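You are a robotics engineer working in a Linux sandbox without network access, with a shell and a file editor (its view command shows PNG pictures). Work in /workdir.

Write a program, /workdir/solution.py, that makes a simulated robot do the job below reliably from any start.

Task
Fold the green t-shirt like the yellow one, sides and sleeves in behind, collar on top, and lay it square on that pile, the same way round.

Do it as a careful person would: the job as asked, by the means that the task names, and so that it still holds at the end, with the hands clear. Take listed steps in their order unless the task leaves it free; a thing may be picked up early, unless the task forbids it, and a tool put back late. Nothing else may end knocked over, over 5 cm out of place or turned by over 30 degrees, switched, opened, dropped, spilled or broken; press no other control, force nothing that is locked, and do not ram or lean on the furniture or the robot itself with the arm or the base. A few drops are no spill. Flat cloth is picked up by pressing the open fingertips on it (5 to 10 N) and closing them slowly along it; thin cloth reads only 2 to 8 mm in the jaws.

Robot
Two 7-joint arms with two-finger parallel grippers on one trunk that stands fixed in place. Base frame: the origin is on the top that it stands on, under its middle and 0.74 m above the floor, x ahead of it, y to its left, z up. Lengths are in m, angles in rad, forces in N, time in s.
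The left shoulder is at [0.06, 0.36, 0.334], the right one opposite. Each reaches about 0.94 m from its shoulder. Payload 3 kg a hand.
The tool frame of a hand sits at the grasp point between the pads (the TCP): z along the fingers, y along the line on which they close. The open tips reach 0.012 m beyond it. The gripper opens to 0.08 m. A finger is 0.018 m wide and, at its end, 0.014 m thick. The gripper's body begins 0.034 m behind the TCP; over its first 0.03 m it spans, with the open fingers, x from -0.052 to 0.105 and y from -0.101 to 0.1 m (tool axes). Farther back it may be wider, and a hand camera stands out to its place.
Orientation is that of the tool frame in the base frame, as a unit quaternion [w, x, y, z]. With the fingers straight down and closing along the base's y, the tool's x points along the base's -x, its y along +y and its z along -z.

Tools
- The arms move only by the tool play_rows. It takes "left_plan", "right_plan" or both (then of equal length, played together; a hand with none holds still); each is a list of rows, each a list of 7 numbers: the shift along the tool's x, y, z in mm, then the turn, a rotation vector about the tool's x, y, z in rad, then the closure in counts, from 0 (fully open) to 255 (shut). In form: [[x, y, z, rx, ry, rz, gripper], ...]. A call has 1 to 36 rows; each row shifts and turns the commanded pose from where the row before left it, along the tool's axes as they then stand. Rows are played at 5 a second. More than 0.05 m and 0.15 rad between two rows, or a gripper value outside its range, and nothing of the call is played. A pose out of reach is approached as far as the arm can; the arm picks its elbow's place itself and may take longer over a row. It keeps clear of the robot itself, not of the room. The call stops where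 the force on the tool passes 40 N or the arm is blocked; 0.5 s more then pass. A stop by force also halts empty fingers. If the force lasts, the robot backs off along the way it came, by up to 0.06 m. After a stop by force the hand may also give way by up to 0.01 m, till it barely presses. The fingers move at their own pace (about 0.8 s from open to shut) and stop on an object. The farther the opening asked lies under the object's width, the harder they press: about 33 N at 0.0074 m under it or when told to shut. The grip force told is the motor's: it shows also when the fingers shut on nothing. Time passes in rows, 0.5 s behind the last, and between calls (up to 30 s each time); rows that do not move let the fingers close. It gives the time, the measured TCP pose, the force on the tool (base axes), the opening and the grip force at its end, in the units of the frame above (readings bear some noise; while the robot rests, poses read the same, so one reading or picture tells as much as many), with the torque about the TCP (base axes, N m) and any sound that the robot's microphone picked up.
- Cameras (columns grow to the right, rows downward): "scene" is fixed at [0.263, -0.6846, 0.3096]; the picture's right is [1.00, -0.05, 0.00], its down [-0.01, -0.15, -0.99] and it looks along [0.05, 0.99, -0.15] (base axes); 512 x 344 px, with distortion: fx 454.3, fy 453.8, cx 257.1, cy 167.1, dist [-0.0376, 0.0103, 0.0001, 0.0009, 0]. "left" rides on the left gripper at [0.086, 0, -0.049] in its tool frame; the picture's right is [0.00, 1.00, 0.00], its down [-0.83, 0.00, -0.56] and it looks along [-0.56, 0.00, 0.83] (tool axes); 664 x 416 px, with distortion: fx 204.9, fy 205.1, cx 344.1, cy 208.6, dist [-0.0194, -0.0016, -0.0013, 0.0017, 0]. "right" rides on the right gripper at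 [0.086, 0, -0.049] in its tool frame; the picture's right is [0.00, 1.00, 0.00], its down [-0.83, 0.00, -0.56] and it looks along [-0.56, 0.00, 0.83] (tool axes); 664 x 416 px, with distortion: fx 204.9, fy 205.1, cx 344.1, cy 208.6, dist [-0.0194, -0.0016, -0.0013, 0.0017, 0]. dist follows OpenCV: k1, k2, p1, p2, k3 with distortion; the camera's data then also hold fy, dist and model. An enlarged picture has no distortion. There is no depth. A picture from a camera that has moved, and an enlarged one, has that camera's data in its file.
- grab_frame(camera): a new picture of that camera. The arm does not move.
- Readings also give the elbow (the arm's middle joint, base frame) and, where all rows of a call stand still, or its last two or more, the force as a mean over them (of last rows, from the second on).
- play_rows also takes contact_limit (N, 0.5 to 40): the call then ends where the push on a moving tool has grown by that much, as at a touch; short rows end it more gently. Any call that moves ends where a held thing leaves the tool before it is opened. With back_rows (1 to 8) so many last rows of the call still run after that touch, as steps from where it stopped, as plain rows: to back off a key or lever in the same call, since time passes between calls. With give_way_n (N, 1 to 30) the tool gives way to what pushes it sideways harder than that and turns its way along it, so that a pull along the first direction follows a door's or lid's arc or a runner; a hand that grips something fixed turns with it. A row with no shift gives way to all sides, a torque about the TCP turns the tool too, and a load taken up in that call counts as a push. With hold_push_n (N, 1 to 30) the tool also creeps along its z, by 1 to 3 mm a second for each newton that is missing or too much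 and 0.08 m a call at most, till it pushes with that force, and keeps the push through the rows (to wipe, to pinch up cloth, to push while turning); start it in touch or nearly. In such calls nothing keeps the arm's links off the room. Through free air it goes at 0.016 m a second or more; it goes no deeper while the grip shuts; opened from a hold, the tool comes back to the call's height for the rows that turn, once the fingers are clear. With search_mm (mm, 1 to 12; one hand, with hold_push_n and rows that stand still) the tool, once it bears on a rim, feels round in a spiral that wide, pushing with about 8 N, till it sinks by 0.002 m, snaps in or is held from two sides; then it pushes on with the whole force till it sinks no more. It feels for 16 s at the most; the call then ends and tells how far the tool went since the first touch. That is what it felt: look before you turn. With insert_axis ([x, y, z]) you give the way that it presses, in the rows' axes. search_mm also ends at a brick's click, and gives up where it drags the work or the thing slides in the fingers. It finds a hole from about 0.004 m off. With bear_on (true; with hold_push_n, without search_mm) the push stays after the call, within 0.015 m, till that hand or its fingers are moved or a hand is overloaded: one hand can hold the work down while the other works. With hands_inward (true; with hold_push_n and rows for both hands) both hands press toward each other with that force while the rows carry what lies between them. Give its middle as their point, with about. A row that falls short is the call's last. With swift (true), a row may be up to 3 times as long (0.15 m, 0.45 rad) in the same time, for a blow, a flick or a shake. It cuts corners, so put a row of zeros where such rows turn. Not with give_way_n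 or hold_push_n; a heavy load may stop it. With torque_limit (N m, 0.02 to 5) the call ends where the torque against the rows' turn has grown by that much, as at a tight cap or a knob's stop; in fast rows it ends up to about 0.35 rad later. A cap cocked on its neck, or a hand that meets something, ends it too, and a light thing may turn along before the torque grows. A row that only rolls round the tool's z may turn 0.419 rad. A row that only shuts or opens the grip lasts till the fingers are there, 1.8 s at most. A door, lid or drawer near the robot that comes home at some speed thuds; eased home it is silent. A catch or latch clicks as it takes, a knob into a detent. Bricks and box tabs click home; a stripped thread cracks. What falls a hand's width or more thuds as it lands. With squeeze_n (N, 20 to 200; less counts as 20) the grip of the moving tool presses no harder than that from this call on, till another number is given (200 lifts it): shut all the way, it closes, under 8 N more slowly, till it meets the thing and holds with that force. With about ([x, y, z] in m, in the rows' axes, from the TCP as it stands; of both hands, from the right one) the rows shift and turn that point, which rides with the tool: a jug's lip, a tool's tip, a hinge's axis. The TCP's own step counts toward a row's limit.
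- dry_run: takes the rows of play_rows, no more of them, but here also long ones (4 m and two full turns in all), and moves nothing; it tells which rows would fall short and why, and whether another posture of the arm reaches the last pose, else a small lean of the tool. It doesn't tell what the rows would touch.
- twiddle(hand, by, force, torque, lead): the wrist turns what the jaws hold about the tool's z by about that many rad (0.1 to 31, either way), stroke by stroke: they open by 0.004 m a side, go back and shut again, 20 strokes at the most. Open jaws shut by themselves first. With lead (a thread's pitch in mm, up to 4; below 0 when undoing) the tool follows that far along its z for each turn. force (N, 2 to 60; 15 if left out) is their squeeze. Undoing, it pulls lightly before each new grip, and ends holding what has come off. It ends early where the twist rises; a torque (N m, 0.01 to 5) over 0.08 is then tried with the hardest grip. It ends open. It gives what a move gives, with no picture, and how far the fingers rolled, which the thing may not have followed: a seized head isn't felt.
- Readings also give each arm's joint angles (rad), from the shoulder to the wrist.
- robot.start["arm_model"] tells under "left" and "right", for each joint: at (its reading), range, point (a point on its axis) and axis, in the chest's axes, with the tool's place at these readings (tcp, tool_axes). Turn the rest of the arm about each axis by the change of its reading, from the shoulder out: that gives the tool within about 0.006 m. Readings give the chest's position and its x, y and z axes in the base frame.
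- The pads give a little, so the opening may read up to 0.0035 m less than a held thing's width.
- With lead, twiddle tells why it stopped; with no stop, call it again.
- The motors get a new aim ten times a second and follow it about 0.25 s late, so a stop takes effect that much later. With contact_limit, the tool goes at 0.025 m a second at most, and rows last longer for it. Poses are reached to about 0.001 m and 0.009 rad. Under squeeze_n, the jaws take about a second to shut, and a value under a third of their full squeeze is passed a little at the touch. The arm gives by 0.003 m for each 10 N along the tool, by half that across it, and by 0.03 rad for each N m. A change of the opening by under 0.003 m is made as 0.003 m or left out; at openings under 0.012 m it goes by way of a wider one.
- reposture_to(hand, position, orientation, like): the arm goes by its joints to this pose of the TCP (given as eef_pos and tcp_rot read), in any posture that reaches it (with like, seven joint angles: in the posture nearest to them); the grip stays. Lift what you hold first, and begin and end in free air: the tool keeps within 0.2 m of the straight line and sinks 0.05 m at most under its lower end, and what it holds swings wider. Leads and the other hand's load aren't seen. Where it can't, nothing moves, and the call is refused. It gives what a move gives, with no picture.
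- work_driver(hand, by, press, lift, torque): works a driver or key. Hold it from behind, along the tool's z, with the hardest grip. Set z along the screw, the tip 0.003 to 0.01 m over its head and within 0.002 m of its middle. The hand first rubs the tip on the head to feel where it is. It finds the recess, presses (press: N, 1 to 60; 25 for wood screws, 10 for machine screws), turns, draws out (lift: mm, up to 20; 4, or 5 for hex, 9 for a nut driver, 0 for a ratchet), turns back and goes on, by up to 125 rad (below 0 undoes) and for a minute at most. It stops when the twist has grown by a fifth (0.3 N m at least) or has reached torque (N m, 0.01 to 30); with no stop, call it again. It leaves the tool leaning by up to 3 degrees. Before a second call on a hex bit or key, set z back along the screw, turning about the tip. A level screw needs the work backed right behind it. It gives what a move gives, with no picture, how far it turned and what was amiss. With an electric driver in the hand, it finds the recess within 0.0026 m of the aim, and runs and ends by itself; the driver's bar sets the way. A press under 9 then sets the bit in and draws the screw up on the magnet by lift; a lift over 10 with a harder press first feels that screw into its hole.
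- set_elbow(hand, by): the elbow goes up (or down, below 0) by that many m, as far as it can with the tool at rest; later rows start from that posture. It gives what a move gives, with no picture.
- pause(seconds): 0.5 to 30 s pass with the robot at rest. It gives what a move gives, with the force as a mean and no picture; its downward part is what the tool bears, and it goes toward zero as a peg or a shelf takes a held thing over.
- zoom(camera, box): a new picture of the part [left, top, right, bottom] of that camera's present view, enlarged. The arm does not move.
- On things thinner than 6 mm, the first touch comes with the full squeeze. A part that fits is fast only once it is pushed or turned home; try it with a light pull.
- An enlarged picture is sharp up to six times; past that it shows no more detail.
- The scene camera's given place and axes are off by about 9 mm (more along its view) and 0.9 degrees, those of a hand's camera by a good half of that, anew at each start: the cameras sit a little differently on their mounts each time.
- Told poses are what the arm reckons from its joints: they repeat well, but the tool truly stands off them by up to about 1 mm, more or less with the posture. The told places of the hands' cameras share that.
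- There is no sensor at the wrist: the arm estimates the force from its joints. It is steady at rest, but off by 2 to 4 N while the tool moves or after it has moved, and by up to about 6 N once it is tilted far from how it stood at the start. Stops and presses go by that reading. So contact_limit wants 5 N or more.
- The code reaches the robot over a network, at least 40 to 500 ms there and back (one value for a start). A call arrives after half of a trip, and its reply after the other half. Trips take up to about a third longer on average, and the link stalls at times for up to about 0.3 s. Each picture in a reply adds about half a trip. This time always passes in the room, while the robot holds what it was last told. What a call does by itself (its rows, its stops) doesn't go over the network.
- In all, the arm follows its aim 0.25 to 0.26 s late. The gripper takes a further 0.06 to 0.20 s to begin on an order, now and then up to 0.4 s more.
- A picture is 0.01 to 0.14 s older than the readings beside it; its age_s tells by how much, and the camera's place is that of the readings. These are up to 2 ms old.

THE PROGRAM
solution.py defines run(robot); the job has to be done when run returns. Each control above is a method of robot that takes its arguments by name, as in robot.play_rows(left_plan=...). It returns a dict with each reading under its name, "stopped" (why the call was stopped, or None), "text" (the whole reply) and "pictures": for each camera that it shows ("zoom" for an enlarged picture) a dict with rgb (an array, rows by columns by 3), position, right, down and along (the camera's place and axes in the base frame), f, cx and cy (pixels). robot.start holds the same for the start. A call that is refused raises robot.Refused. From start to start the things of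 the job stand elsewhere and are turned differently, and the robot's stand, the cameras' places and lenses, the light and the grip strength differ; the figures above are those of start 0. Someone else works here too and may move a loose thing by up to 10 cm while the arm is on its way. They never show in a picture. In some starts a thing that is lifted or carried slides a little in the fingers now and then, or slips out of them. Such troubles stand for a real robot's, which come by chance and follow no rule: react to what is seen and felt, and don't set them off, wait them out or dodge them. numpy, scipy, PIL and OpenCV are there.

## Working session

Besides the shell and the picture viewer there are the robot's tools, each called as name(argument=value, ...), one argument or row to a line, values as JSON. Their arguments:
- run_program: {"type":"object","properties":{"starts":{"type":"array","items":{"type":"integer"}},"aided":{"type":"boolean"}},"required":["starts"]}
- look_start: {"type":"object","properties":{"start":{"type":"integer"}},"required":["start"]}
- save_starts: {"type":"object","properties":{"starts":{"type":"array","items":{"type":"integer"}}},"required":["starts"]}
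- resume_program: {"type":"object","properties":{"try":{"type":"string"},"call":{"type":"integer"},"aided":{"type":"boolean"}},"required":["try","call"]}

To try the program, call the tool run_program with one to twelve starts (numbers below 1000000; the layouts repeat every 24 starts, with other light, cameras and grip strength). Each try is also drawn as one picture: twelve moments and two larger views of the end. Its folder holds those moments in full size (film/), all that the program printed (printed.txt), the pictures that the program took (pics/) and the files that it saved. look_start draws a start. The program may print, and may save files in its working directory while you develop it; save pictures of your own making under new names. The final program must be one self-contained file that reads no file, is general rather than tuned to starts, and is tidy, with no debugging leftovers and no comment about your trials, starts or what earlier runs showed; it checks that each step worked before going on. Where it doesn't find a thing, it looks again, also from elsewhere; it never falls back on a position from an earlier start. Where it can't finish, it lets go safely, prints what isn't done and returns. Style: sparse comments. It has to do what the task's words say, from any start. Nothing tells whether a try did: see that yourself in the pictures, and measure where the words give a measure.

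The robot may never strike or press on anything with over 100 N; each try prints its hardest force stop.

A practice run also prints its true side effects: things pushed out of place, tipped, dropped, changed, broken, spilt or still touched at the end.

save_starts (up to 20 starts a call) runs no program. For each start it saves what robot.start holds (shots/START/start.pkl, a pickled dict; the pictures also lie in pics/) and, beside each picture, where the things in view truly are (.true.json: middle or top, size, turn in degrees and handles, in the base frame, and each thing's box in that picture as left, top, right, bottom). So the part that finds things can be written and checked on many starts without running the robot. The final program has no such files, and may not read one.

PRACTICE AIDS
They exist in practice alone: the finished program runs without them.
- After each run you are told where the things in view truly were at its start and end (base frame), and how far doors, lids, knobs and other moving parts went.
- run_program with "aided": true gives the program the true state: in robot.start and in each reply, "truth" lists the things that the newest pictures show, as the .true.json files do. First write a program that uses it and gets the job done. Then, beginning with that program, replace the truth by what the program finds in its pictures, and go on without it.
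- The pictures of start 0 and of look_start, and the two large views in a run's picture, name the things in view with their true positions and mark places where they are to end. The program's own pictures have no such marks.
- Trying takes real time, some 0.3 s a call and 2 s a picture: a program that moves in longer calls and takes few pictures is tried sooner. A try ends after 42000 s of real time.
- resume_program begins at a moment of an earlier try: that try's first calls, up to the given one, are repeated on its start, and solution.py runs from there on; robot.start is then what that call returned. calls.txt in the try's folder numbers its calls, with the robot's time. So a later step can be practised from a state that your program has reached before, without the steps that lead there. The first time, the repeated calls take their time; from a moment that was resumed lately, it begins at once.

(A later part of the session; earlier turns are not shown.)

```bash
cd /workdir; cat dev/new/c_job.py
```

```text
# ---------------------------------------------------------------- moves

LOOK_X, LOOK_HEIGHT = 0.35, 0.55
HUB_X = 0.42
PRESS = 7.5
FINGER_TIP = 0.011
# From above, the pile's outline lies this far under its top, and looks this much too small.
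RIM_DEPTH, HIDDEN_RIM = 0.011, 0.007
PINCH_LEANS = np.array([0, 0.12, -0.12, 0.25, -0.25, 0.33, -0.33, 0.42, -0.38, 0.47])
SHOULDER = np.array([0.06, 0.36])
OUTWARD = np.array([1.0, 0.0])

# Where to pinch, the direction in which the jaws close, and how far that direction may be off.
Grip = namedtuple("Grip", "xy closing slack")


def overhead(xy, height, yaw=0.0):
    """The state in which the hand's camera looks straight down on xy."""
    wanted = state((0, 0), 0, yaw, CAMERA_TILT * direction(yaw), FULL_OPEN)
    wanted[PLACE] = np.r_[xy, height] - rotation(wanted).apply(CAMERA_AT)[0]
    return wanted


def parked(hand):
    return state((0.46, 0.49 * SIDE[hand]), 0.33, -0.4 * SIDE[hand], (0.25, 0))


def reaching(hand, xy):
    """The lean that eases the arm: away from its shoulder when near it, toward it when far."""
    out = xy - SHOULDER * [1, SIDE[hand]]
    return unit(out) * np.interp(np.linalg.norm(out), [0.2, 0.35, 0.55, 0.72, 0.9], [0.7, 0.4, 0.1, 0, -0.65])


def splay(apart):
    """The lean that takes a wrist away from the other hand when that one is close."""
    return unit(apart) * np.interp(np.linalg.norm(apart), [0.11, 0.2], [0.33, 0])


def yaws_for(hand, grip, turn):
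    """Costs and yaws that suit a grip which is then turned by that much."""
    middle = -1.45 * SIDE[hand] - turn / 2
    for off in sorted({0, grip.slack, -grip.slack}):
        yaw = middle + wrap(grip.closing + off - np.pi / 2 - middle, np.pi)
        for choice in (yaw, yaw - np.copysign(np.pi, yaw - middle)):
            if abs(choice - middle) + abs(turn) / 2 < 3.1:
                yield 3 * abs(off) + max(0, abs(choice - middle) - 1.7), choice


class Bar:
    """The hands' fingertips as the ends of a rigid bar; at turn 0 it lies along y, the left at +y."""

    def __init__(self, places, yaws):
        left, right = (places[h] for h in HANDS)
        self.centre, self.half = (left + right) / 2, np.linalg.norm(left - right) / 2
        self.turn = wrap(heading(left - right) - np.pi / 2)
        self.yaws = {h: yaws[h] - self.turn for h in HANDS}

    def at(self, centre, z, turn=0.0, lean=(0, 0), pace=STEADY, half=None, play=1.0):
        goals = {}
        for hand in HANDS:
            out = SIDE[hand] * (half or self.half) * direction(turn + np.pi / 2)
            eased = reaching(hand, centre + out) @ direction(turn) * direction(turn)
            wanted = splay(2 * out) + (eased if lean is None else lean)
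            goals[hand] = leaning(state(centre + out, z, self.yaws[hand] + turn, wanted, 0), play)
            goals[hand][:, :2] += FINGER_TIP * goals[hand][:, LEAN]
        return step(goals, pace)

    def lift(self, hub, z, turn=0.0, pace=STEADY):
        """Up from the table and round to hang over the hub."""
        return [self.at(0.75 * self.centre + 0.25 * hub, 0.12, self.turn, pace=pace),
                self.at(hub + [0.02, 0], 0.75 * z, 0.6 * self.turn + 0.4 * turn, pace=pace),
                self.at(hub, z, turn)]

    def lay(self, end, low, way, length, room, half=None):
        """Down a slope as long as the cloth, so that it is drawn flat behind the hands."""
        start = end - room * way
        lean = 0.3 * OUTWARD
        return [self.at(start, length + 0.015, lean=lean), step({}, rows=2),
                self.at(start, min(room, length), lean=lean),
                self.at(end - 0.5 * room * way, 0.5 * room + 0.3 * low, lean=lean, pace=0.2),
                self.at(end - 0.04 * way, low + 0.02, lean=lean, pace=0.18, half=half, play=0.8),
                self.at(end, low, lean=lean, pace=GENTLE, half=half, play=0.8)]


# ---------------------------------------------------------------- the job

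LAST_START, TIME_LIMIT = 600, 1000
MOST_HOLDS = 6
# Half the width of the folded strip at the shoulders and at the hem.
SHOULDER_V, SHOULDER_HALF, HEM_HALF = 0.045, 0.077, 0.085
# The strip is held at this share of its length, and this far from its middle line.
CROSS_SHARE, CROSS_U = 0.525, 0.052


class Job:
    def __init__(self, robot):
        self.robot = robot
        self.hands = Hands(robot, self.ground)
        self.pile = None
        self.camera_error = np.zeros(3)
        self.front = None
        self.sides_folded = 0
        self.strip_angle = None
        self.ends_held = []
        self.misses = 0

    def ground(self, xy):
        """The height to keep above: the pile, the table, or a slope down from its front edge."""
        if self.pile is None:
            return 0.0
        return self.pile.ground(xy) - 0.4 * np.maximum(0, xy[..., 0] - self.front - 0.005)

    def beside_pile(self, room):
        """The y nearest to the robot's middle that leaves that much room up to the pile."""
        return min(0.0, self.pile.centre[1] - self.pile.width / 2 - room)

    @property
    def middle(self):
        return self.beside_pile(0.3)

    @property
    def hub(self):
        return np.array([HUB_X, self.middle])

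    # ---- moving

    def go(self, steps):
        """Plays settled steps and checks that nothing was met or lost."""
        holding = [h for h in HANDS if self.hands.holds(h)]
        arrived = self.hands.play(steps)
        if not arrived:
            self.hands.clearance = min(0.045, self.hands.clearance + 0.01)
            last = [s for s in steps if any(h in s for h in HANDS)][-1]
            arrived = not self.hands.reading["stopped"] and self.hands.play([{**last, "pace": GENTLE}])
        if not all(self.hands.holds(h) for h in holding):
            raise Trouble("the cloth slipped out of the fingers")
        if not arrived:
            raise Trouble("a move was cut short")

    def move(self, *options):
        self.go(self.hands.plan(options)[1])

    def go_to(self, goals):
        """Takes empty hands to their goals, up and out of each other's way."""
        def rising(hand, share, out):
            now, goal = self.hands.state(hand), goals[hand]
            xy = now[:2] + share * (goal[:2] - now[:2]) + [0, out * SIDE[hand]]
            return leaning(state((max(xy[0], 0.36), xy[1]), max(now[2], 0.2), now[YAW] + share * (goal[YAW] - now[YAW]),
                                 (0, 0), goal[OPENING]))

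        goals = {h: goal for h, goal in goals.items() if np.abs(self.hands.state(h) - goal)[:6].max() > 0.02}
        if not goals:
            return
        options = [(0, [step(goals, FAST), step({})])]
        options += [(1, [step({h: rising(h, share, out) for h in goals}, FAST), step(goals, FAST)])
                    for share in (0, 0.4) for out in (0.05, 0.2)]
        try:
            self.go([s for s in self.hands.plan(options)[1] if any(h in s for h in HANDS)])
        except Trouble:
            if any(self.hands.holds(h) for h in HANDS):
                raise
            for hand in sorted(goals, key=lambda h: -abs(goals[h][1])):
                self.hands.straighten(hand, goals[hand])
        for hand, goal in goals.items():
            if self.hands.twist(hand) > 0.5:
                with contextlib.suppress(self.robot.Refused):
                    self.hands.straighten(hand, goal)

    def approach(self, grips, yaws, opening, height, others=()):
        """Three steps that bring the open fingertips just over their grips."""
        away = {h: splay(grip.xy - grips.get(OTHER[h], grip).xy) for h, grip in grips.items()}

        def touching(hand, above):
            xy, axis = grips[hand].xy, direction(yaws[hand])
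            z = self.pile.ground(xy) + height + above
            return np.array([state(xy + axis * np.tan(lean) * (height - 0.004), z, yaws[hand], lean * axis, opening)
                             for lean in sorted(PINCH_LEANS, key=lambda lean: abs(lean - away[hand] @ axis))])

        def waiting(hand):
            x, y = grips[hand].xy + 0.1 * away[hand]
            return leaning(state((max(x, 0.33), y + 0.1 * SIDE[hand]), 0.24, yaws[hand], away[hand], opening))

        return [step({**{h: waiting(h) for h in grips}, **{h: parked(h) for h in others}}, FAST),
                step({h: touching(h, 0.05) for h in grips}, FAST, pressing=True),
                step({h: touching(h, 0) for h in grips}, pressing=True)]

    def press(self, hands, rows):
        """Lets the fingertips sink until they press lightly; tells whether they do."""
        for count in (rows, 4, 4, 4, 4, 4):
            self.hands.play([step({h: state() for h in hands}, rows=count)], hold_push_n=PRESS)
            if all(self.hands.reading[h + "_ft_force"][2] > 0.55 * PRESS for h in hands):
                return True
        return False

    def pinch(self, hands, height):
        """Presses the open fingertips on the cloth and closes them slowly along it."""
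        arms = self.hands
        self.press(hands, 7 if height > 0.024 else 4)
        for _ in range(3):
            arms.opening.update({h: arms.width(h) for h in hands})
            rows = int(np.ceil((max(arms.width(h) for h in hands) - 0.016) / 0.006))
            slowly = [step({h: state(opening=0.014) for h in hands}, rows=rows)] if rows > 0 else []
            arms.play(slowly + [step({h: state(opening=0) for h in hands})], hold_push_n=PRESS)
            if not arms.reading["stopped"]:
                break
        self.misses = 0 if all(arms.holds(h) for h in hands) else self.misses + 1
        if self.misses:
            raise Trouble("a pinch caught no cloth")

    def let_go(self, hands=HANDS, ways=((0.015, 0, 0.05),), opening=0.022):
        """Opens the fingers and takes them away by these offsets, one after the other."""
        def shifted(hand, way):
            *xy, z = self.hands.place(hand) + way
            return state(xy, z)

        self.hands.play([step({h: state(opening=opening) for h in hands})]
                        + [step({h: shifted(h, way) for h in hands}, GENTLE) for way in ways])

    def put_down(self):
        """Lowers whatever is still held onto the table and lets go of it."""
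        arms = self.hands
        holding = [h for h in HANDS if arms.holds(h)]
        if any(arms.place(h)[2] > 0.12 for h in holding):
            shift = self.hub - [0.04, 0] - np.mean([arms.place(h)[:2] for h in holding], 0)
            goals = {h: leaning(state(arms.place(h)[:2] + shift, 0.08, lean=(0, 0))) for h in holding}
            aside = {h: parked(h) for h in HANDS if h not in holding}
            try:
                arms.play(arms.plan([(0, [step(aside), step(goals)])])[1])
            except Trouble:
                pass
        low = [h for h in HANDS if h in holding or arms.place(h)[2] < 0.12]
        if low:
            self.let_go(low, opening=0.03)

    def held_bar(self):
        now = {h: self.hands.state(h) for h in HANDS}
        return Bar({h: s[:2] - FINGER_TIP * s[LEAN] for h, s in now.items()},
                   {h: s[YAW] for h, s in now.items()})

    def pick_up(self, pairs, routes, opening=0.04, height=0.02, spare=0.0):
        """Pinches one of the (cost, left grip, right grip) pairs; gives the bar and its route."""
        options, bars = [], []
        for cost, *pair in pairs:
            grips = dict(zip(HANDS, pair))
            turn = -wrap(heading(pair[0].xy - pair[1].xy) - np.pi / 2)
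            if abs(turn) > 2.3:
                continue
            for (a, left), (b, right) in itertools.product(*(yaws_for(h, grips[h], turn) for h in HANDS)):
                yaws = {"left": left, "right": right}
                bar = Bar({h: grips[h].xy for h in HANDS}, yaws)
                bar.half += spare
                for extra, steps in routes(bar):
                    options.append((cost + a + b + extra, self.approach(grips, yaws, opening, height) + steps))
                    bars.append(bar)
        index, steps = self.hands.plan(options)
        self.go(steps[:3])
        self.pinch(HANDS, height)
        return bars[index], steps[3:]

    # ---- looking

    def picture(self, hand, xy, height=LOOK_HEIGHT, yaw=0.0, wide=False):
        goals = {hand: overhead(xy, height, yaw)}
        if not self.hands.holds(OTHER[hand]):
            goals[OTHER[hand]] = parked(OTHER[hand])
        self.go_to(goals)
        if wide:
            picture = self.robot.grab_frame(camera=hand)["pictures"][hand]
        else:
            lens = self.robot.start["pictures"][hand]
            box = np.array([lens["cx"], lens["cy"]] * 2) + lens["f"] * np.array([-0.75, -0.53, 0.75, 0.41])
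            picture = self.robot.zoom(camera=hand, box=[int(b) for b in box])["pictures"]["zoom"]
        return {**picture, "position": np.array(picture["position"]) - self.camera_error * (hand == "left")}

    def search(self, find, height, hand="left"):
        """Looks all over the table until that thing is found; gives it and the picture."""
        for y in (0, 0.3, -0.25):
            picture = self.picture(hand, (LOOK_X, y * SIDE[hand]), wide=True)
            try:
                return find(plan_view(picture, height)), picture
            except Trouble as trouble:
                missing = trouble
        raise missing

    def look(self, hand="left"):
        try:
            shirt = Shirt(plan_view(self.picture(hand, (LOOK_X, self.middle)), 0.005), self.pile)
            if np.abs(shirt.outline[:, 1] - self.middle).max() < 0.39:
                return shirt
        except Trouble:
            pass
        shirt = self.search(lambda rgb: Shirt(rgb, self.pile), 0.005, hand)[0]
        return Shirt(plan_view(self.picture(hand, (LOOK_X, shirt.centre[1])), 0.005), self.pile)

    def see_pile(self, xy, height, yaw=0.0):
        picture = self.picture("left", xy, LOOK_HEIGHT + height, yaw)
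        return Pile(plan_view(picture, height - RIM_DEPTH), height)

    def feel_top(self, xy, guess):
        """The height at which the fingertips meet the pile."""
        above = state(xy, guess + 0.055, 0, reaching("left", xy), 0.03)
        self.go_to({"left": above})
        self.hands.play([step({"left": state(z=guess - 0.025)}, rows=20)], contact_limit=8)
        met = self.hands.reading["stopped"] and self.press(["left"], 4)
        height = self.hands.place("left")[2] - FINGER_TIP
        self.go([step({"left": above})])
        if not met or height < 0.008:
            raise Trouble("the pile is not where it was seen")
        return height

    def find_pile(self):
        """Finds the pile and feels its height; several views of it tell the camera's error."""
        self.camera_error = np.zeros(3)
        guess = 0.04
        far, wide = self.search(lambda rgb: Pile(rgb, guess), guess - RIM_DEPTH)
        first, second = (self.see_pile(far.centre, guess, yaw) for yaw in (-np.pi / 4, np.pi / 4))
        dx, dy = second.centre - first.centre
        error = np.array([dy, -dx]) / np.sqrt(2)
        centre = (first.centre + second.centre) / 2 - error / np.sqrt(2)
< truncated lines 322-390 >
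...shirt.extreme(OUTWARD)]
        hand, taken = self.trail(HANDS, [self.tip_grip(shirt, tip) for tip in tips], 0.06, 0.045)
        held_notch = shirt.notch(tips[taken])
        for enough in (0.44, 0.425, 0.39, 0):
            shirt = self.look(OTHER[hand])
            held = self.hands.place(hand)[:2]
            tip = shirt.farthest(held)
            grip = self.tip_grip(shirt, tip)
            if np.linalg.norm(tip - held) > enough:
                break
            self.let_go([hand], opening=0.04)
            hand = self.trail([OTHER[hand]], [grip], 0.045, 0.03)[0]
            held_notch = shirt.notch(tip)
        free = OTHER[hand]
        options = [(cost, self.approach({free: grip}, {free: yaw}, 0.045, 0.03)) for cost, yaw in yaws_for(free, grip, 0)]
        self.move(*options)
        self.pinch([free], 0.03)
        return {hand: held_notch, free: shirt.notch(tip)}

    def open_diagonally(self, notches):
        """Lays the held diagonal out; gives the shirt and the direction from its collar to its hem."""
        bar = self.held_bar()
        bar.half -= 0.006
        end = np.array([self.front - 0.058, self.middle])
        steps = self.hands.plan([(20 * (0.29 - room), bar.lift(self.hub, 0.36) + bar.lay(end, 0.035, OUTWARD, 0.31, room))
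                                 for room in (0.29, 0.26, 0.23, 0.19)])[1]
        self.go(steps[:3])
        self.shake()
        self.go(steps[3:])
        self.let_go(opening=0.04)
        shirt = self.look()
        fit = Fit(shirt)
        if fit.quality > 0.5:
            return shirt, fit.frame.angle
        sleeve = max(HANDS, key=lambda h: notches[h] + shirt.notch(shirt.extreme([0.3, SIDE[h]])))
        return shirt, -0.63 * SIDE[sleeve]

    def shake(self):
        now = {h: self.hands.place(h) for h in HANDS}
        self.go([step({h: state(p[:2] + [dx, 0], p[2] + dz) for h, p in now.items()}, 0.6)
                 for dx, dz in ((0.04, 0.03), (-0.04, -0.01), (0.04, 0.03), (-0.04, -0.01), (0, 0))])

    def hang_open(self, grips, height, z, widest):
        """Hangs the shirt from two grips and draws them apart until the cloth is taut."""
        sight = heading(np.array(self.robot.start["pictures"]["scene"]["position"][:2]) - self.hub)
        turn = np.clip(0.4 * wrap(sight, np.pi), -0.5, 0.5)
        bar, steps = self.pick_up([(0, *grips), (0, *grips[::-1])],
                                  lambda bar: [(0.5 * abs(bar.turn), bar.lift(self.hub, z, turn))], height=height)
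        self.go(steps)
        apart = min(0.07, widest - bar.half) * direction(turn + np.pi / 2)
        if widest > bar.half + 0.004:
            self.hands.play([step({h: state(self.hands.place(h)[:2] + SIDE[h] * apart) for h in HANDS})],
                            contact_limit=5)
        held = self.held_bar()
        held.half -= 0.006
        return held, bar

    def lay_inward(self, bar, length, y):
        self.move(*[(40 * out + 15 * low, bar.lay(np.array([self.front + 0.01 - length + out, y]), low, -OUTWARD,
                                                  length, length + 0.01, min(bar.half, 0.14)))
                    for out in (0, 0.02, 0.045, 0.08) for low in (0.035, 0.06, 0.1)])
        self.let_go(ways=[(0.01, 0, 0.05)])

    def hold_top(self, shirt, angle):
        """Hangs the shirt by its sleeves or shoulders, and lays it with the hem away from the robot."""
        print("hanging the shirt by its top")
        frame = Frame([0, 0], angle)
        grips = [self.tip_grip(shirt, shirt.extreme(frame.table([side, -0.9]))) for side in (1, -1)]
        if np.linalg.norm(grips[0].xy - grips[1].xy) < 0.16:
            raise OutOfReach("the top of the shirt is not spread")
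        bar = self.hang_open(grips, 0.028, 0.42, 0.22)[0]
        self.ends_held.append("top")
        self.lay_inward(bar, 0.36, self.middle)

    def hold_hem(self, shirt, angle):
        """Hangs the shirt by its hem and lays it face up."""
        print("hanging the shirt by its hem")
        frame = Frame([0, 0], angle)
        corners = [shirt.extreme(frame.table([side, 1])) - frame.table([0.021 * side, 0.032]) for side in (1, -1)]
        grips = [Grip(shirt.inside(xy, 0.016 + 0.004 * self.misses, self.front - 0.025), angle, 0.6) for xy in corners]
        if np.linalg.norm(grips[0].xy - grips[1].xy) < 0.16:
            raise OutOfReach("the hem of the shirt is not spread")
        bar, before = self.hang_open(grips, 0.022, 0.44, 0.15)
        self.ends_held.append("hem")
        guess = (shirt.print_share > 0.25) == (frame.along @ direction(before.turn) > 0)
        y = self.beside_pile(0.275)
        if self.front_faces_robot(bar, guess):
            end = np.array([self.front - 0.025, y])
            self.move(*[(30 * (0.375 - room), bar.lay(end, 0.024, OUTWARD, 0.385, room))
                        for room in (0.375, 0.36, 0.345, 0.325, 0.3)])
            self.let_go()
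        else:
            self.lay_inward(bar, 0.38, y)

    def open_out(self, shirt, fit):
        """One more step toward a flat shirt: hanging it by one end lets the other fall open."""
        if self.sides_folded:
            self.sides_folded, self.ends_held = 0, ["fold"] * MOST_HOLDS
        last = self.ends_held[-1] if self.ends_held else None
        merits = {self.hold_hem: fit.hem + 0.5 * fit.sides + 0.3 * (last == "top"),
                  self.hold_top: fit.top + 0.25 + 0.3 * (last == "hem")}
        if shirt.area > 0.07 and len(self.ends_held) < MOST_HOLDS:
            for hold in sorted(merits, key=merits.get, reverse=True):
                if merits[hold] > 0.7:
                    try:
                        return hold(shirt, fit.frame.angle)
                    except OutOfReach as trouble:
                        if any(self.hands.holds(h) for h in HANDS):
                            raise
                        print(trouble)
        self.ends_held = []
        self.hold_top(*self.open_diagonally(self.draw_out(shirt)))

    # ---- folding

    def sides_behind(self, fit):
        """How many sides are folded, if the shirt lies straight and face up; else None."""
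        if fit.collar < 0.45 or min(fit.ends(u)[1] for u in (-0.04, 0, 0.04)) < LENGTH - 0.07:
            return None
        spans = fit.spans()[1]
        count = np.sum(spans.min(0) < 0.115)
        folded = (spans[:5].min(0) > 0.06) & (spans.max(0) < 0.12) & (np.ptp(spans, axis=0) < 0.045)
        return count if count == folded.sum() <= self.sides_folded else None

    def line_grips(self, fit, shoulder_u, hem_u, way, inset=0.0):
        """Left and right grips on a fold line, as seen in the direction of that way."""
        ends = fit.frame.table([[shoulder_u, SHOULDER_V], [hem_u, fit.ends(hem_u)[1] - 0.03]])
        line = np.linspace(*ends, 100)
        line = line[(line[:, 0] >= line[:, 0].min() + inset) & (line[:, 0] < self.front - 0.014)]
        closing = heading(ends[1] - ends[0]) + np.pi / 2
        if len(line) < 75:
            raise OutOfReach("the fold line is not on the table")
        return [Grip(xy, closing, 0) for xy in sorted(line[[0, -1]], key=lambda p: -p @ [-way[1], way[0]])]

    def fold_first_side(self, fit):
        """Lifts the shirt along one fold line and lays it down over that side."""
        print("folding the first side behind")
        low, high = fit.span(0.31)
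        hem_middle = (low + high) / 2 if high - low > 0.28 else 0
        pairs = [(300 * inset, *self.line_grips(fit, side * SHOULDER_HALF, hem_middle + side * HEM_HALF,
                                                side * fit.frame.across, inset))
                 for side in (1, -1) for inset in (0, 0.015, 0.035)]
        end = np.array([self.front - 0.038, self.beside_pile(0.26)])
        bar, steps = self.pick_up(pairs, lambda bar: [
            (30 * (0.3 - room), bar.lift(self.hub, 0.37) + bar.lay(end, 0.026, OUTWARD, 0.325, room))
            for room in (0.3, 0.275, 0.25)], spare=0.004)
        self.go(steps)
        self.let_go()
        self.sides_folded, self.strip_angle = 1, fit.frame.angle - bar.turn

    def fold_second_side(self, fit):
        """Lifts the other fold line over the first and brings it back, so that its side falls under."""
        print("folding the second side behind")
        stations, spans = fit.spans()
        side = 1 if spans[:, 1].mean() < spans[:, 0].mean() else -1
        edge = np.polyval(np.polyfit(stations, spans[:, max(side, 0)], 1), [SHOULDER_V, LENGTH - 0.03])
        way = side * fit.frame.across
        pair = self.line_grips(fit, side * (edge[0] - 3 * SHOULDER_HALF) / 2, side * (edge[1] - 2 * HEM_HALF), way)

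        def route(bar):
            def at(out, z, pace):
                return bar.at(bar.centre + out * direction(bar.turn), z, bar.turn, -0.1 * way, pace, play=0.6)

            return [(0, [at(0.06, 0.1, 0.15), at(0.16, 0.175, 0.15), step({}, rows=2),
                         at(0.095, 0.12, GENTLE), at(0.03, 0.045, GENTLE), at(0.008, 0.028, 0.1)])]

        self.go(self.pick_up([(0, *pair)], route, height=0.022, spare=0.003)[1])
        self.let_go(ways=[(0, 0, 0.05)])
        self.sides_folded = 2

    def fold_onto_pile(self, fit):
        """Lifts the strip across its middle and lays it on the pile, the collar's half on top."""
        print("folding the shirt across and onto the pile")
        self.check_pile()
        stations, spans = fit.spans()
        skew, shift = np.polyfit(stations, (spans[:, 1] - spans[:, 0]) / 2, 1)
        strip = Frame(fit.frame.table([shift, 0]), fit.frame.angle + skew)
        v = CROSS_SHARE * np.clip(fit.ends(0)[1], LENGTH, LENGTH + 0.04)
        # Grips well inside the edges hold the folded sides, which would else swing out.
        pairs = [(400 * (left + right), *(Grip(strip.table([u, v]), strip.angle, 0)
                                          for u in (CROSS_U + left, -CROSS_U - right)))
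                 for left, right in ((0, 0), (0.004, 0.004), (0.009, 0.009), (0.016, 0.016))]
        pile = self.pile
        way, turn = pile.frame.along, pile.frame.angle

        def route(bar):
            end = pile.frame.table([strip.local(bar.centre)[0], pile.length - 0.026])
            for room, nearer in itertools.product((0.18, 0.16), (0, 0.008)):
                def at(back, up, pace=GENTLE):
                    return bar.at(end - back * way - [0, nearer], pile.height + up, turn, None, pace, play=0.6)

                lift = bar.lift(np.array([HUB_X - 0.02, self.middle + 0.06]), 0.32, pace=0.15)
                yield 100 * (0.18 - room) + 300 * nearer, lift + [
                    at(0.07, 0.28, STEADY), at(room, 0.25, 0.15), step({}, rows=2),
                    at(room - 0.005, 0.214), at(0.085, 0.135), at(0, 0.033 + nearer)]

        self.go(self.pick_up(pairs, route, 0.05, 0.026)[1])
        # On their way out the fingers stroke the pinched fold flat.
        self.let_go(ways=[(*0.03 * way, 0.004), (*0.04 * way, 0.06)], opening=0.03)

    def shirt_on_pile(self, xy):
        picture = self.picture("left", xy, LOOK_HEIGHT + self.pile.height)
        return plan_view(picture, self.pile.height + 0.022)

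    def take_off_pile(self, shirt):
        print("taking the shirt off the pile")
        shirt = Shirt(self.shirt_on_pile(shirt.centre))
        grip = Grip(shirt.inside(shirt.centre, 0.04, self.front - 0.03), np.pi / 2, 0.7)
        carry = [step({"left": leaning(state(xy, z, -0.5, (0.3, 0), 0))})
                 for xy, z in (((0.38, grip.xy[1]), 0.3), (self.hub, 0.45))]
        steps = self.hands.plan([(cost, self.approach({"left": grip}, {"left": yaw}, 0.06, 0.05, ["right"]) + carry)
                                 for cost, yaw in yaws_for("left", grip, 0)])[1]
        self.go(steps[:3])
        self.pinch(["left"], 0.05)
        self.go(steps[3:])
        self.put_down()
        self.sides_folded, self.ends_held = 0, []

    def faults(self):
        """What is wrong with the shirt as it lies on the pile."""
        pile = self.pile
        rgb = self.shirt_on_pile(pile.centre)
        shirt = Shirt(rgb)
        low, high = np.percentile(pile.frame.local(shirt.outline), [0.5, 99.5], axis=0)
        # How far it stands out beyond the right, the collar's, the left and the far edge.
        out = np.r_[[-pile.width / 2, 0] - low, high - [pile.width / 2, pile.length]]
        size = high - low - [pile.width, pile.length] - HIDDEN_RIM
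        fit = Fit(shirt, pile.frame.angle)
        collar = pile.frame.local(fit.frame.origin)[0] - (low[0] + high[0]) / 2
        bare = MAP_POINTS[colours(rgb)[2] & (distance_to(shirt.mask) > 0.03) & (pile.distance(MAP_POINTS) < 0.07)]
        angle = pile.frame.angle + wrap(shirt.box()[1] - pile.frame.angle, np.pi / 2)
        bulges = [shirt.bulge(angle + turn) for turn in (-np.pi / 2, 0, np.pi / 2)]
        print("edges", np.round(out, 3), "size", np.round(size, 3), "collar %.3f %.2f" % (collar, fit.collar), len(bare), "bulges", np.round(bulges, 3), "angle %.3f" % (angle - pile.frame.angle))
        checks = {"it is not square on the pile": np.abs(out - HIDDEN_RIM / 2).max() > 0.025 or len(bare) > 200,
                  "it is not the size of the others": np.abs(size).max() > 0.025,
                  "something sticks out": max(bulges) > 0.015,
                  "its collar is not in the middle on top": fit.collar < 0.4 or abs(collar) > 0.02}
        return [fault for fault, found in checks.items() if found]

    def advance(self):
        """Does the next step; tells whether that was to lay the shirt on the pile."""
        if self.pile is None:
            self.find_pile()
        shirt = self.look()
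        if np.mean(self.pile.distance(shirt.points) < 0) > 0.04:
            self.take_off_pile(shirt)
            self.pile = None
            return False
        fit = Fit(shirt, self.strip_angle if self.sides_folded else None)
        sides = self.sides_behind(fit)
        if sides is not None:
            try:
                (self.fold_first_side, self.fold_second_side, self.fold_onto_pile)[sides](fit)
                return sides == 2
            except OutOfReach as trouble:
                print(trouble)
        self.open_out(shirt, fit)
        return False


def run(robot):
    job = Job(robot)
    setbacks = 0
    while job.hands.reading["time"] < TIME_LIMIT and setbacks < 12:
        undone = ["the shirt is not folded and not on the pile"]
        try:
            if job.advance():
                undone = job.faults()
                if not undone or job.hands.reading["time"] > LAST_START:
                    break
                print("beginning again:", "; ".join(undone))
        except (Trouble, robot.Refused) as trouble:
            print("setback:", trouble)
            setbacks += 1
            with contextlib.suppress(Trouble, robot.Refused):
                job.put_down()
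    with contextlib.suppress(Trouble, robot.Refused):
        job.go_to({h: parked(h) for h in HANDS})
    print("not done: " + "; ".join(undone) if undone else "done: the shirt lies folded on the pile")
```

```bash
cd /workdir; cat dev/new/z_dbg.py; cat dev/build.sh; cat dev/mocks.sh; ls dev tmp runs | head -150
```

```text
# ---- development only
import os, pickle, time, builtins
np.set_printoptions(precision=3, suppress=True, linewidth=250)
try: START = int(os.getcwd().split('start')[-1].split('_')[0])
except ValueError: START = 0
_T0 = time.time(); _N = [0]
def log(*a): builtins.print(*a, file=open('log.txt', 'a'), flush=True)
def print(*a): builtins.print(*a); log('>>', *a)
class Spy:
    def __init__(s, robot):
        s._r = robot; s.start = dict(robot.start); s.Refused = robot.Refused
        if 'arm_model' not in s.start or 'scene' not in s.start.get('pictures', {}):
            d = pickle.load(open(f'/workdir/shots/{START % 24}/start.pkl', 'rb')); s.start['arm_model'] = d['arm_model']; s.start['pictures'] = d['pictures']
    def __getattr__(s, name):
        def call(**kw):
            r = getattr(s._r, name)(**kw)
            if name in ('zoom', 'grab_frame'):
                _N[0] += 1; tr = [t for t in r.get('truth') or [] if 'green' in t['name']]
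                kind = ('side' if kw['camera'] == 'scene' else 'top') if name == 'zoom' else 'scene' if kw['camera'] == 'scene' else 'wide'
                pickle.dump((next(iter(r['pictures'].values())), tr[0] if tr else None), open(f'p{_N[0]:02d}_{kind}.pkl', 'wb'))
                log('pic', _N[0], kind, tr and {k: tr[0].get(k) for k in ('own_corners', 'neck', 'lies_open', 'corners', 'top_z')})
            else:
                hs = [h for h in HANDS if h + '_plan' in kw or kw.get('hand') == h]
                log(f"  t={r['time']:.1f} real={time.time()-_T0:.0f}", name[:4], 'n=%d' % max([len(v) for k, v in kw.items() if k.endswith('plan')] + [0]), *[k[:4] for k in kw if k in ('hold_push_n', 'contact_limit')],
                    *[f"{h[0]}:{np.array(r[h+'_eef_pos'])} w={r[h+'_grip_width']:.4f} F={np.round(r[h+'_ft_force'],1)} q={np.round(r[h+'_joint angles'],2)}" for h in hs])
                x = [l for l in r['text'].split('\n') if l and not l.startswith(('left_', 'right_', 'left joints', 'right joints', 'chest', 'time')) and (r['stopped'] or not l.startswith('stops so far'))]
                if x: log('    !!', x)
            return r
        return call
_plan = Hands.plan
def plan(s, options, **kw):
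    t = time.process_time(); s._best = []
    try: out = _plan(s, options, **kw)
    finally: log('  plan', len(options), 'options cpu %.1f' % (time.process_time() - t), 'best', ['%.1f' % b for b in s._best])
    log('    chose', out[0], 'base %.1f' % options[out[0]][0], 'leans', *[' '.join(h[0] + '%.1f,%.1f' % tuple(st[h][LEAN]) for h in HANDS if h in st) + ' |' for st in out[1]])
    return out
Hands.plan = plan
_search = Hands.search
_steps = [0]
_legs = Hands.legs
def legs(hand, steps, starts):
    _steps[0] += 0.5
    return _legs(hand, steps, starts)
Hands.legs = staticmethod(legs)
def search(s, *a, **kw):
    _steps[0] = 0; out = _search(s, *a, **kw); s._best.append(out[0] + _steps[0] * (out[1] is None)); return out
Hands.search = search
_fit = Fit.__init__
def fit_init(s, shirt, *a):
    _fit(s, shirt, *a); log('  fit A%.3f p%.2f q%.2f t%.2f s%.2f h%.2f c%.2f' % (shirt.area, shirt.print_share, s.quality, s.top, s.sides, s.hem, s.collar), s.frame.origin, '%.2f' % s.frame.angle, 'len %.3f' % s.ends(0)[1], 'spans', *(s.spans()[1].T * 1000).astype(int))
Fit.__init__ = fit_init
def _trace(cls, name, show):
    f = getattr(cls, name)
    def g(s, *a, **kw):
        out = f(s, *a, **kw); log('  ' + name, *show(s, a, out)); return out
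    setattr(cls, name, g)
_trace(Job, 'find_pile', lambda s, a, o: (s.pile.centre, 'a %.3f h %.3f size %.3f %.3f' % (s.pile.frame.angle, s.pile.height, s.pile.length, s.pile.width), 'err', s.camera_error, 'front %.3f' % s.front))
_trace(Job, 'front_faces_robot', lambda s, a, o: (o, 'guess', a[1], 'half %.3f' % a[0].half))
_trace(Job, 'tip_grip', lambda s, a, o: (a[1], o.xy, 'notch %.3f' % a[0].notch(a[1])))
_trace(Job, 'draw_out', lambda s, a, o: (o,))
_trace(Job, 'open_diagonally', lambda s, a, o: ('%.2f' % o[1], ['%.3f' % o[0].notch(o[0].extreme([0.3, SIDE[h]])) for h in HANDS]))
_run = run
def run(robot):
    _run(Spy(robot))
LAST_START, TIME_LIMIT = 0, 290
_reh = ArmModel.rehearse; _last = {}
def rehearse(s, *a):
    out = _reh(s, *a); m = out[2]; k = m.min(1).argmax(); _last[s.side] = 'm%d=%.3f q=%s' % (m[k].argmin(), m[k].min(), np.round(out[0][k], 1)); return out
ArmModel.rehearse = rehearse
def search(s, *a, **kw):
    _steps[0] = 0; out = _search(s, *a, **kw); s._best.append(out[0] + _steps[0] * (out[1] is None))
    if out[1] is None: log('    failed at', _steps[0], _last)
    return out
Hands.search = search
def pat_down(self):
    pile = self.pile
    def at(v, up, pace):
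        xy = pile.frame.table([0, v])
        return step({"left": state(xy, pile.height + up, pile.frame.angle, reaching("left", xy)[0] * OUTWARD, FULL_OPEN)}, pace)
    self.go_to({"left": at(0.2, 0.1, STEADY)["left"]})
    self.move((0, [s for v in (0.2, 0.15, 0.1) for s in (at(v, 0.07, STEADY), at(v, 0.024, 0.1), step({}, rows=2), at(v, 0.07, STEADY))]))
def side_view(self):
    u, v = project(self.robot.start["pictures"]["scene"], np.r_[self.pile.centre, 0.06])
    self.robot.zoom(camera="scene", box=[int(u - 75), int(v - 50), int(u + 75), int(v + 50)])
_faults = Job.faults
def faults(self):
    out = _faults(self); side_view(self); log('>> pats'); pat_down(self); _faults(self); side_view(self)
    try:
        self.take_off_pile(self.look()); self.look(); self.picture("left", self.pile.centre, 0.6)
    except Trouble as t: print("take off:", t); self.put_down()
    return out
Job.faults = faults
LAST_START, TIME_LIMIT = 0, 300
#!/bin/bash
cd /workdir/dev/new; cat a_arms.py b_see.py c_job.py "$@" > /workdir/solution.py
#!/bin/bash
# usage: mocks.sh kind:start ...
cd /workdir; export OMP_NUM_THREADS=1
printf '%s\n' "$@" | xargs -P2 -I{} bash -c 'a={}; k=${a%:*}; s=${a#*:}; o=$(python3 dev/mock.py $k $s 2>&1 | sed -e "s/hanging the shirt by its //; s/folding the //; s/ side behind//; s/drawing the shirt out by its //; s/shirt across and onto the //" | uniq -c | sed "s/^ *1 //; s/^ *//" | tr "\n" ";" | cut -c1-600); echo "== $a: $o"; grep -E "find_pile" runs/m_start$s/log.txt | cut -c1-120; echo "   infeasible: $(grep -B1 -E "best \[.10[0-9][0-9].0.\]" runs/m_start$s/log.txt | grep -oE "plan [0-9]+ options.*" | grep 10..\\.0 | sed "s/cpu ...//" | sort | uniq -c | tr "\n" ";") repos $(grep -c repo runs/m_start$s/log.txt)"'
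dev:
base.py
build.sh
cloth.py
debug.py
e1.py
e10.py
e2.py
e3.py
e4.py
e5.py
e6.py
e7.py
e8.py
e9.py
ends.py
fits.py
grid.py
hands.py
kin.py
lib.py
mk.sh
mock.py
mocks.sh
new
see.py
sheet.py
tops.py
tops2.py
v18
v20
v21
vis.py
x.py

runs:
002_start1
004_start0
005_start0
006_start1
006_start2
006_start3
006_start4
007_start0
007_start1
007_start10
007_start11
007_start2
007_start3
007_start4
007_start5
007_start6
007_start7
007_start8
007_start9
008_start0
009_start0
010_start3
011_start3
012_start3
013_start3
014_start3
015_start3
016_start3
017_start0
017_start1
017_start11
017_start13
017_start14
017_start15
017_start2
017_start3
017_start4
017_start5
017_start7
017_start9
018_start0
018_start1
018_start10
018_start11
018_start14
018_start2
018_start22
018_start3
018_start4
018_start5
018_start7
018_start9
019_start0
019_start1
019_start10
019_start11
019_start14
019_start2
019_start22
019_start3
019_start4
019_start5
019_start7
019_start9
020_start11
020_start12
020_start13
020_start14
020_start15
020_start16
020_start17
020_start5
020_start6
020_start7
020_start8
020_start9
021_start17
021_start18
021_start19
021_start20
021_start21
021_start23
021_start24
021_start29
021_start31
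021_start33
021_start38
021_start40
m_start0
m_start1
m_start11
m_start13
m_start14
m_start15
m_start17
m_start2
m_start22
m_start3
m_start31
m_start4
m_start5
m_start7
m_start8
m_start9

tmp:
a.png
an1.py
b.png
b1.png
b2.png
col.py
dbg1.py
dbg2.py
```

```bash
cd /workdir; sed -n 318,394p dev/new/c_job.py
```

```text
        first, second = (self.see_pile(far.centre, guess, yaw) for yaw in (-np.pi / 4, np.pi / 4))
        dx, dy = second.centre - first.centre
        error = np.array([dy, -dx]) / np.sqrt(2)
        centre = (first.centre + second.centre) / 2 - error / np.sqrt(2)
        slant = centre - wide["position"][:2]
        seen = guess + (far.centre - error - centre) @ slant / max(slant @ slant, 0.04) * (LOOK_HEIGHT - guess)
        if abs(seen - guess) > 0.05 or np.linalg.norm(error) > 0.03:
            raise Trouble("the pile did not stay where it was")
        height = self.feel_top(centre + [0.04, 0], seen)
        self.camera_error = np.r_[error, seen - height]
        self.front = front_edge(plan_view({**wide, "position": wide["position"] - self.camera_error}, 0))
        second.height, second.frame.origin = height, second.frame.origin + centre - second.centre
        second.centre = centre
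        self.pile = second

    def check_pile(self):
        """Looks at the pile again, and finds it anew if it is not there any more."""
        try:
            pile = self.see_pile(self.pile.centre, self.pile.height)
            if np.linalg.norm(pile.centre - self.pile.centre) > 0.03:
                pile = self.see_pile(pile.centre, pile.height)
            self.pile = pile
        except Trouble:
            self.find_pile()

    def front_faces_robot(self, bar, guess):
        """Whether the shirt that hangs from the bar has its print toward the robot."""
        picture = self.robot.grab_frame(camera="scene")["pictures"]["scene"]
        s, z = np.meshgrid(np.arange(-0.16, 0.16, CELL), np.arange(0.06, 0.38, CELL))
        plane = np.dstack([bar.centre + s[..., None] * direction(bar.turn + np.pi / 2), z])
        uv = project(picture, plane).astype(np.float32)
        green, warm, _ = colours(cv2.remap(picture["rgb"], uv[..., 0], uv[..., 1], cv2.INTER_LINEAR))
        cloth = largest(green)
        from_behind = (picture["position"][:2] - bar.centre) @ direction(bar.turn) < 0
        if np.sum(warm & cloth) * CELL ** 2 > 0.25 * PRINT_AREA:
            return from_behind
        return not from_behind if cloth.mean() > 0.6 else guess

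    # ---- opening the shirt out

    def tip_grip(self, shirt, tip, depth=0.035):
        inward = shirt.inward(tip)
        xy = shirt.inside(tip + (depth + 0.008 * self.misses) * inward, 0.014, self.front - 0.03)
        return Grip(xy, heading(inward), 0.7)

    def trail(self, hands, grips, opening, height):
        """Trails the shirt along the table by the first grip in reach; gives the hand and that grip's index."""
        def at(hand, y, z, pace):
            xy = (0.38, self.middle + SIDE[hand] * y)
            return step({hand: leaning(state(xy, z, -0.5 * SIDE[hand], (0, 0), 0))}, pace)

        options, takers = [], []
        for (n, grip), hand, back in itertools.product(enumerate(grips), hands, (0.23, 0.19, 0.15)):
            other = OTHER[hand]
            for cost, yaw in yaws_for(hand, grip, 0):
                up = state(0.8 * grip.xy + 0.2 * self.hub, 0.15, yaw, (0, 0), 0)
                steps = self.approach({hand: grip}, {hand: yaw}, opening, height, [other]) + [
                    step({hand: leaning(up), other: leaning(parked(other))}), at(hand, 0.11 - back, 0.5, 0.3),
                    {**at(hand, -back, 0.51, STEADY), other: leaning(parked(other))}, step({}, rows=2),
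                    at(hand, 0.135 - back / 2, 0.26, 0.28), at(hand, 0.26, 0.05, 0.28)]
                options.append((cost + 50 * (0.23 - back) + 15 * n, steps))
                takers.append((hand, n))
        index, steps = self.hands.plan(options)
        self.go(steps[:3])
        self.pinch([takers[index][0]], height)
        self.go(steps[3:])
        return takers[index]

    def draw_out(self, shirt):
        """Takes the farthest tip, time and again, until a sleeve and the opposite hem corner are held."""
        print("drawing the shirt out by its tips")
        tip = shirt.farthest(shirt.centre)
        tips = [tip, shirt.farthest(tip), shirt.extreme(OUTWARD)]
        hand, taken = self.trail(HANDS, [self.tip_grip(shirt, tip) for tip in tips], 0.06, 0.045)
        held_notch = shirt.notch(tips[taken])
        for enough in (0.44, 0.425, 0.39, 0):
            shirt = self.look(OTHER[hand])
```

```bash
cd /workdir; for s in 17 18 19 20 21 23 24 29 31 33 38 40; do echo "== $s: $(grep -E '^>>' runs/021_start$s/log.txt | sed -e 's/>> //; s/hanging the shirt by its //; s/folding the //; s/ side behind//; s/drawing the shirt out by its //; s/shirt across and onto the //' | tr '\n' ';' | cut -c1-500)"; done; cat dev/tops2.py dev/ends.py dev/fits.py; wc -l dev/mock.py
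```

```text
== 17: tips;top;hem;first;second;pile;edges [ 0.005  0.    -0.004  0.001] size [-0.005 -0.006] collar -0.016 0.67 0 bulges [0.005 0.006 0.015] angle 0.094;pats;edges [ 0.006 -0.002 -0.009  0.003] size [-0.011 -0.006] collar -0.010 0.68 0 bulges [0.006 0.005 0.006] angle 0.062;taking the shirt off the pile;not done: something sticks out;
== 18: tips;top;hem;tips;top;hem;not done: the shirt is not folded and not on the pile;
== 19: tips;top;hem;first;tips;top;not done: the shirt is not folded and not on the pile;
== 20: tips;top;hem;first;second;pile;edges [ 0.013  0.008 -0.001 -0.002] size [ 0.005 -0.001] collar -0.005 0.85 0 bulges [0.008 0.003 0.006] angle 0.072;setback: 542 is not a number from 0 to 512;taking the shirt off the pile;tips;top;not done: the shirt is not folded and not on the pile;
== 21: tips;top;hem;hem;top;first;second;tips;top;not done: the shirt is not folded and not on the pile;
== 23: tips;top;hem;first;second;tips;top;not done: the shirt is not folded and not on the pile;
== 24: tips;top;hem;first;tips;top;not done: the shirt is not folded and not on the pile;
== 29: tips;top;hem;first;second;pile;edges [0.001 0.004 0.03  0.003] size [ 0.024 -0.   ] collar -0.004 0.88 0 bulges [0.002 0.002 0.016] angle -0.015;setback: 521 is not a number from 0 to 512;taking the shirt off the pile;tips;top;setback: the top of the shirt is not spread;not done: the shirt is not folded and not on the pile;
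== 31: tips;setback: a pinch caught no cloth;tips;top;top;hem;first;second;not done: the shirt is not folded and not on the pile;
== 33: tips;top;hem;top;hem;top;hem;tips;setback: it found no way there; nothing moved;not done: the shirt is not folded and not on the pile;
== 38: tips;top;tips;setback: it found no way there; nothing moved;setback: it found no way there; nothing moved;setback: it found no way there; nothing moved;setback: it found no way there; nothing moved;setback: it found no way there; nothing moved;setback: it found no way there; nothing moved;setback: it found no way there; nothing moved;setback: it found no way there; nothing moved;setback: it found no way there; nothing moved;setback: it found no way there; nothing moved;setback: it found no way t
== 40: tips;top;hem;first;tips;top;not done: the shirt is not folded and not on the pile;
import sys; sys.path.insert(0,'/workdir/dev')
from fits import *
# usage: tops2.py RUN starts [slice] [scale] [cols]
run=sys.argv[1]; starts=sys.argv[2].split(','); sl=sys.argv[3] if len(sys.argv)>3 else '2:'; k=float(sys.argv[4]) if len(sys.argv)>4 else 0.55
rows=[]
for s in starts:
    d=sorted(glob.glob(f'/workdir/runs/{run}_start{s}'))[0]; row=[]
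    for f in eval("sorted(glob.glob(d+'/p*_top*.pkl'))["+sl+"]"):
        p,t=pickle.load(open(f,'rb')); hi=p['position'][2]>0.57
        rgb=plan_view(p,0.05 if hi else 0.005); im=rgb[:,:,::-1].copy(); px=lambda xy:np.round((np.asarray(xy)-MAP_ORIGIN)/CELL)[...,::-1].astype(np.int32)
        if t:
            for c,col in zip(t['own_corners']+[t['neck']],[(0,0,255),(0,140,255),(255,255,0),(255,100,0),(255,255,255)]): cv2.circle(im,tuple(px(c[:2])),3,col,-1)
        c=int(np.clip(px(p['position'][:2])[0],160,560)); im=im[45:305,c-160:c+160]
        if hi: im=cv2.resize(im[50:212,60:260],(320,260),interpolation=cv2.INTER_CUBIC)
        im=cv2.resize(im,None,fx=k,fy=k,interpolation=cv2.INTER_AREA if k<1 else cv2.INTER_CUBIC)
        cv2.putText(im,s+':'+f.split('/')[-1][1:3],(3,14),0,0.45,(255,255,255),1); row.append(im)
    rows.append(row)
if len(sys.argv)>5:
    c=int(sys.argv[5]); rows=[r[i:i+c] for r in rows for i in range(0,len(r),c)] if c>0 else [sum(rows,[])[i:i-c] for i in range(0,len(sum(rows,[])),-c)]
n=max(map(len,rows)); z=np.zeros_like(next(r for r in rows if r)[0])
cv2.imwrite('/workdir/tmp/a.png',np.vstack([np.hstack(r+[z]*(n-len(r))) for r in rows]))
import sys,glob,cv2,numpy as np,pickle
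sys.path.insert(0,'/workdir/dev')
from fits import *
# usage: ends.py RUN starts  -> last top picture + last scene film frame
run=sys.argv[1]; ims=[]
for s in sys.argv[2].split(','):
    d=f'/workdir/runs/{run}_start{s}'; fs=sorted(glob.glob(d+'/p*_top.pkl'))
    p,t=pickle.load(open(fs[-1],'rb')); c=np.array(p['position'][:2]); k=0.00085
    X,Y=np.meshgrid(c[0]+np.arange(-0.16,0.16,k),c[1]+np.arange(-0.16,0.16,k),indexing='ij')
    uv=project(p,np.dstack([X,Y,0*X+0.05])).astype(np.float32); im=cv2.remap(p['rgb'],uv[...,0],uv[...,1],cv2.INTER_CUBIC)[:,:,::-1].copy()
    cv2.rectangle(im,(int((0.16-0.0945)/k),int((0.16-0.117)/k)),(int((0.16+0.0945)/k),int((0.16+0.112)/k)),(255,255,255),1); cv2.putText(im,s,(4,18),0,0.6,(255,255,255),2); ims.append(im)
sheet(ims,min(4,len(ims)))
import sys,glob,pickle,time
for f in ('a_arms','b_see'): exec(open(f'/workdir/dev/new/{f}.py').read())
def draw(rgb,sh,F,label,t=None,k=0.9):
    im=rgb[:,:,::-1].copy(); px=lambda xy:np.round((np.asarray(xy)-MAP_ORIGIN)/CELL)[...,::-1].astype(np.int32)
    if F:
        cv2.polylines(im,[px(F.frame.table(mirrored(np.r_[TOP_LINE,SIDE_LINE,HEM_LINE])))],True,(255,255,255),1)
    if sh:
        for p in px(sh.print)[::6]: im[p[1],p[0]]=(255,0,0)
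    if t:
        for c,col in zip(t['own_corners']+[t['neck']],[(0,0,255),(0,140,255),(255,255,0),(255,100,0),(255,255,255)]): cv2.circle(im,tuple(px(c[:2])),3,col,-1)
    im=cv2.resize(im[40:320,170:490],None,fx=k,fy=k,interpolation=cv2.INTER_AREA)
    for i,l in enumerate(label): cv2.putText(im,l,(3,13+14*i),0,0.42,(255,255,255),1)
    return im
def sheet(ims,c,name='/workdir/tmp/a.png'):
    while len(ims)%c: ims.append(0*ims[0])
    cv2.imwrite(name,np.vstack([np.hstack(ims[i:i+c]) for i in range(0,len(ims),c)]))
if __name__=='__main__':
    ims=[]
    for f in sum([sorted(glob.glob('/workdir/runs/'+a)) for a in sys.argv[1:]],[]):
        p,t=pickle.load(open(f,'rb')); rgb=plan_view(p,0.005)
        try: sh=Shirt(rgb)
        except Trouble: continue
        if sh.area<0.045: continue
        t0=time.time(); F=Fit(sh)
        ims.append(draw(rgb,sh,F,[f.split('runs/')[1][:-8].replace('start','')+' A%.3f p%.2f'%(sh.area,sh.print_share),'q%.2f t%.2f s%.2f h%.2f c%.2f'%(F.quality,F.top,F.sides,F.hem,F.collar)],t))
    print(time.time()-t0); sheet(ims,5)
104 dev/mock.py
```

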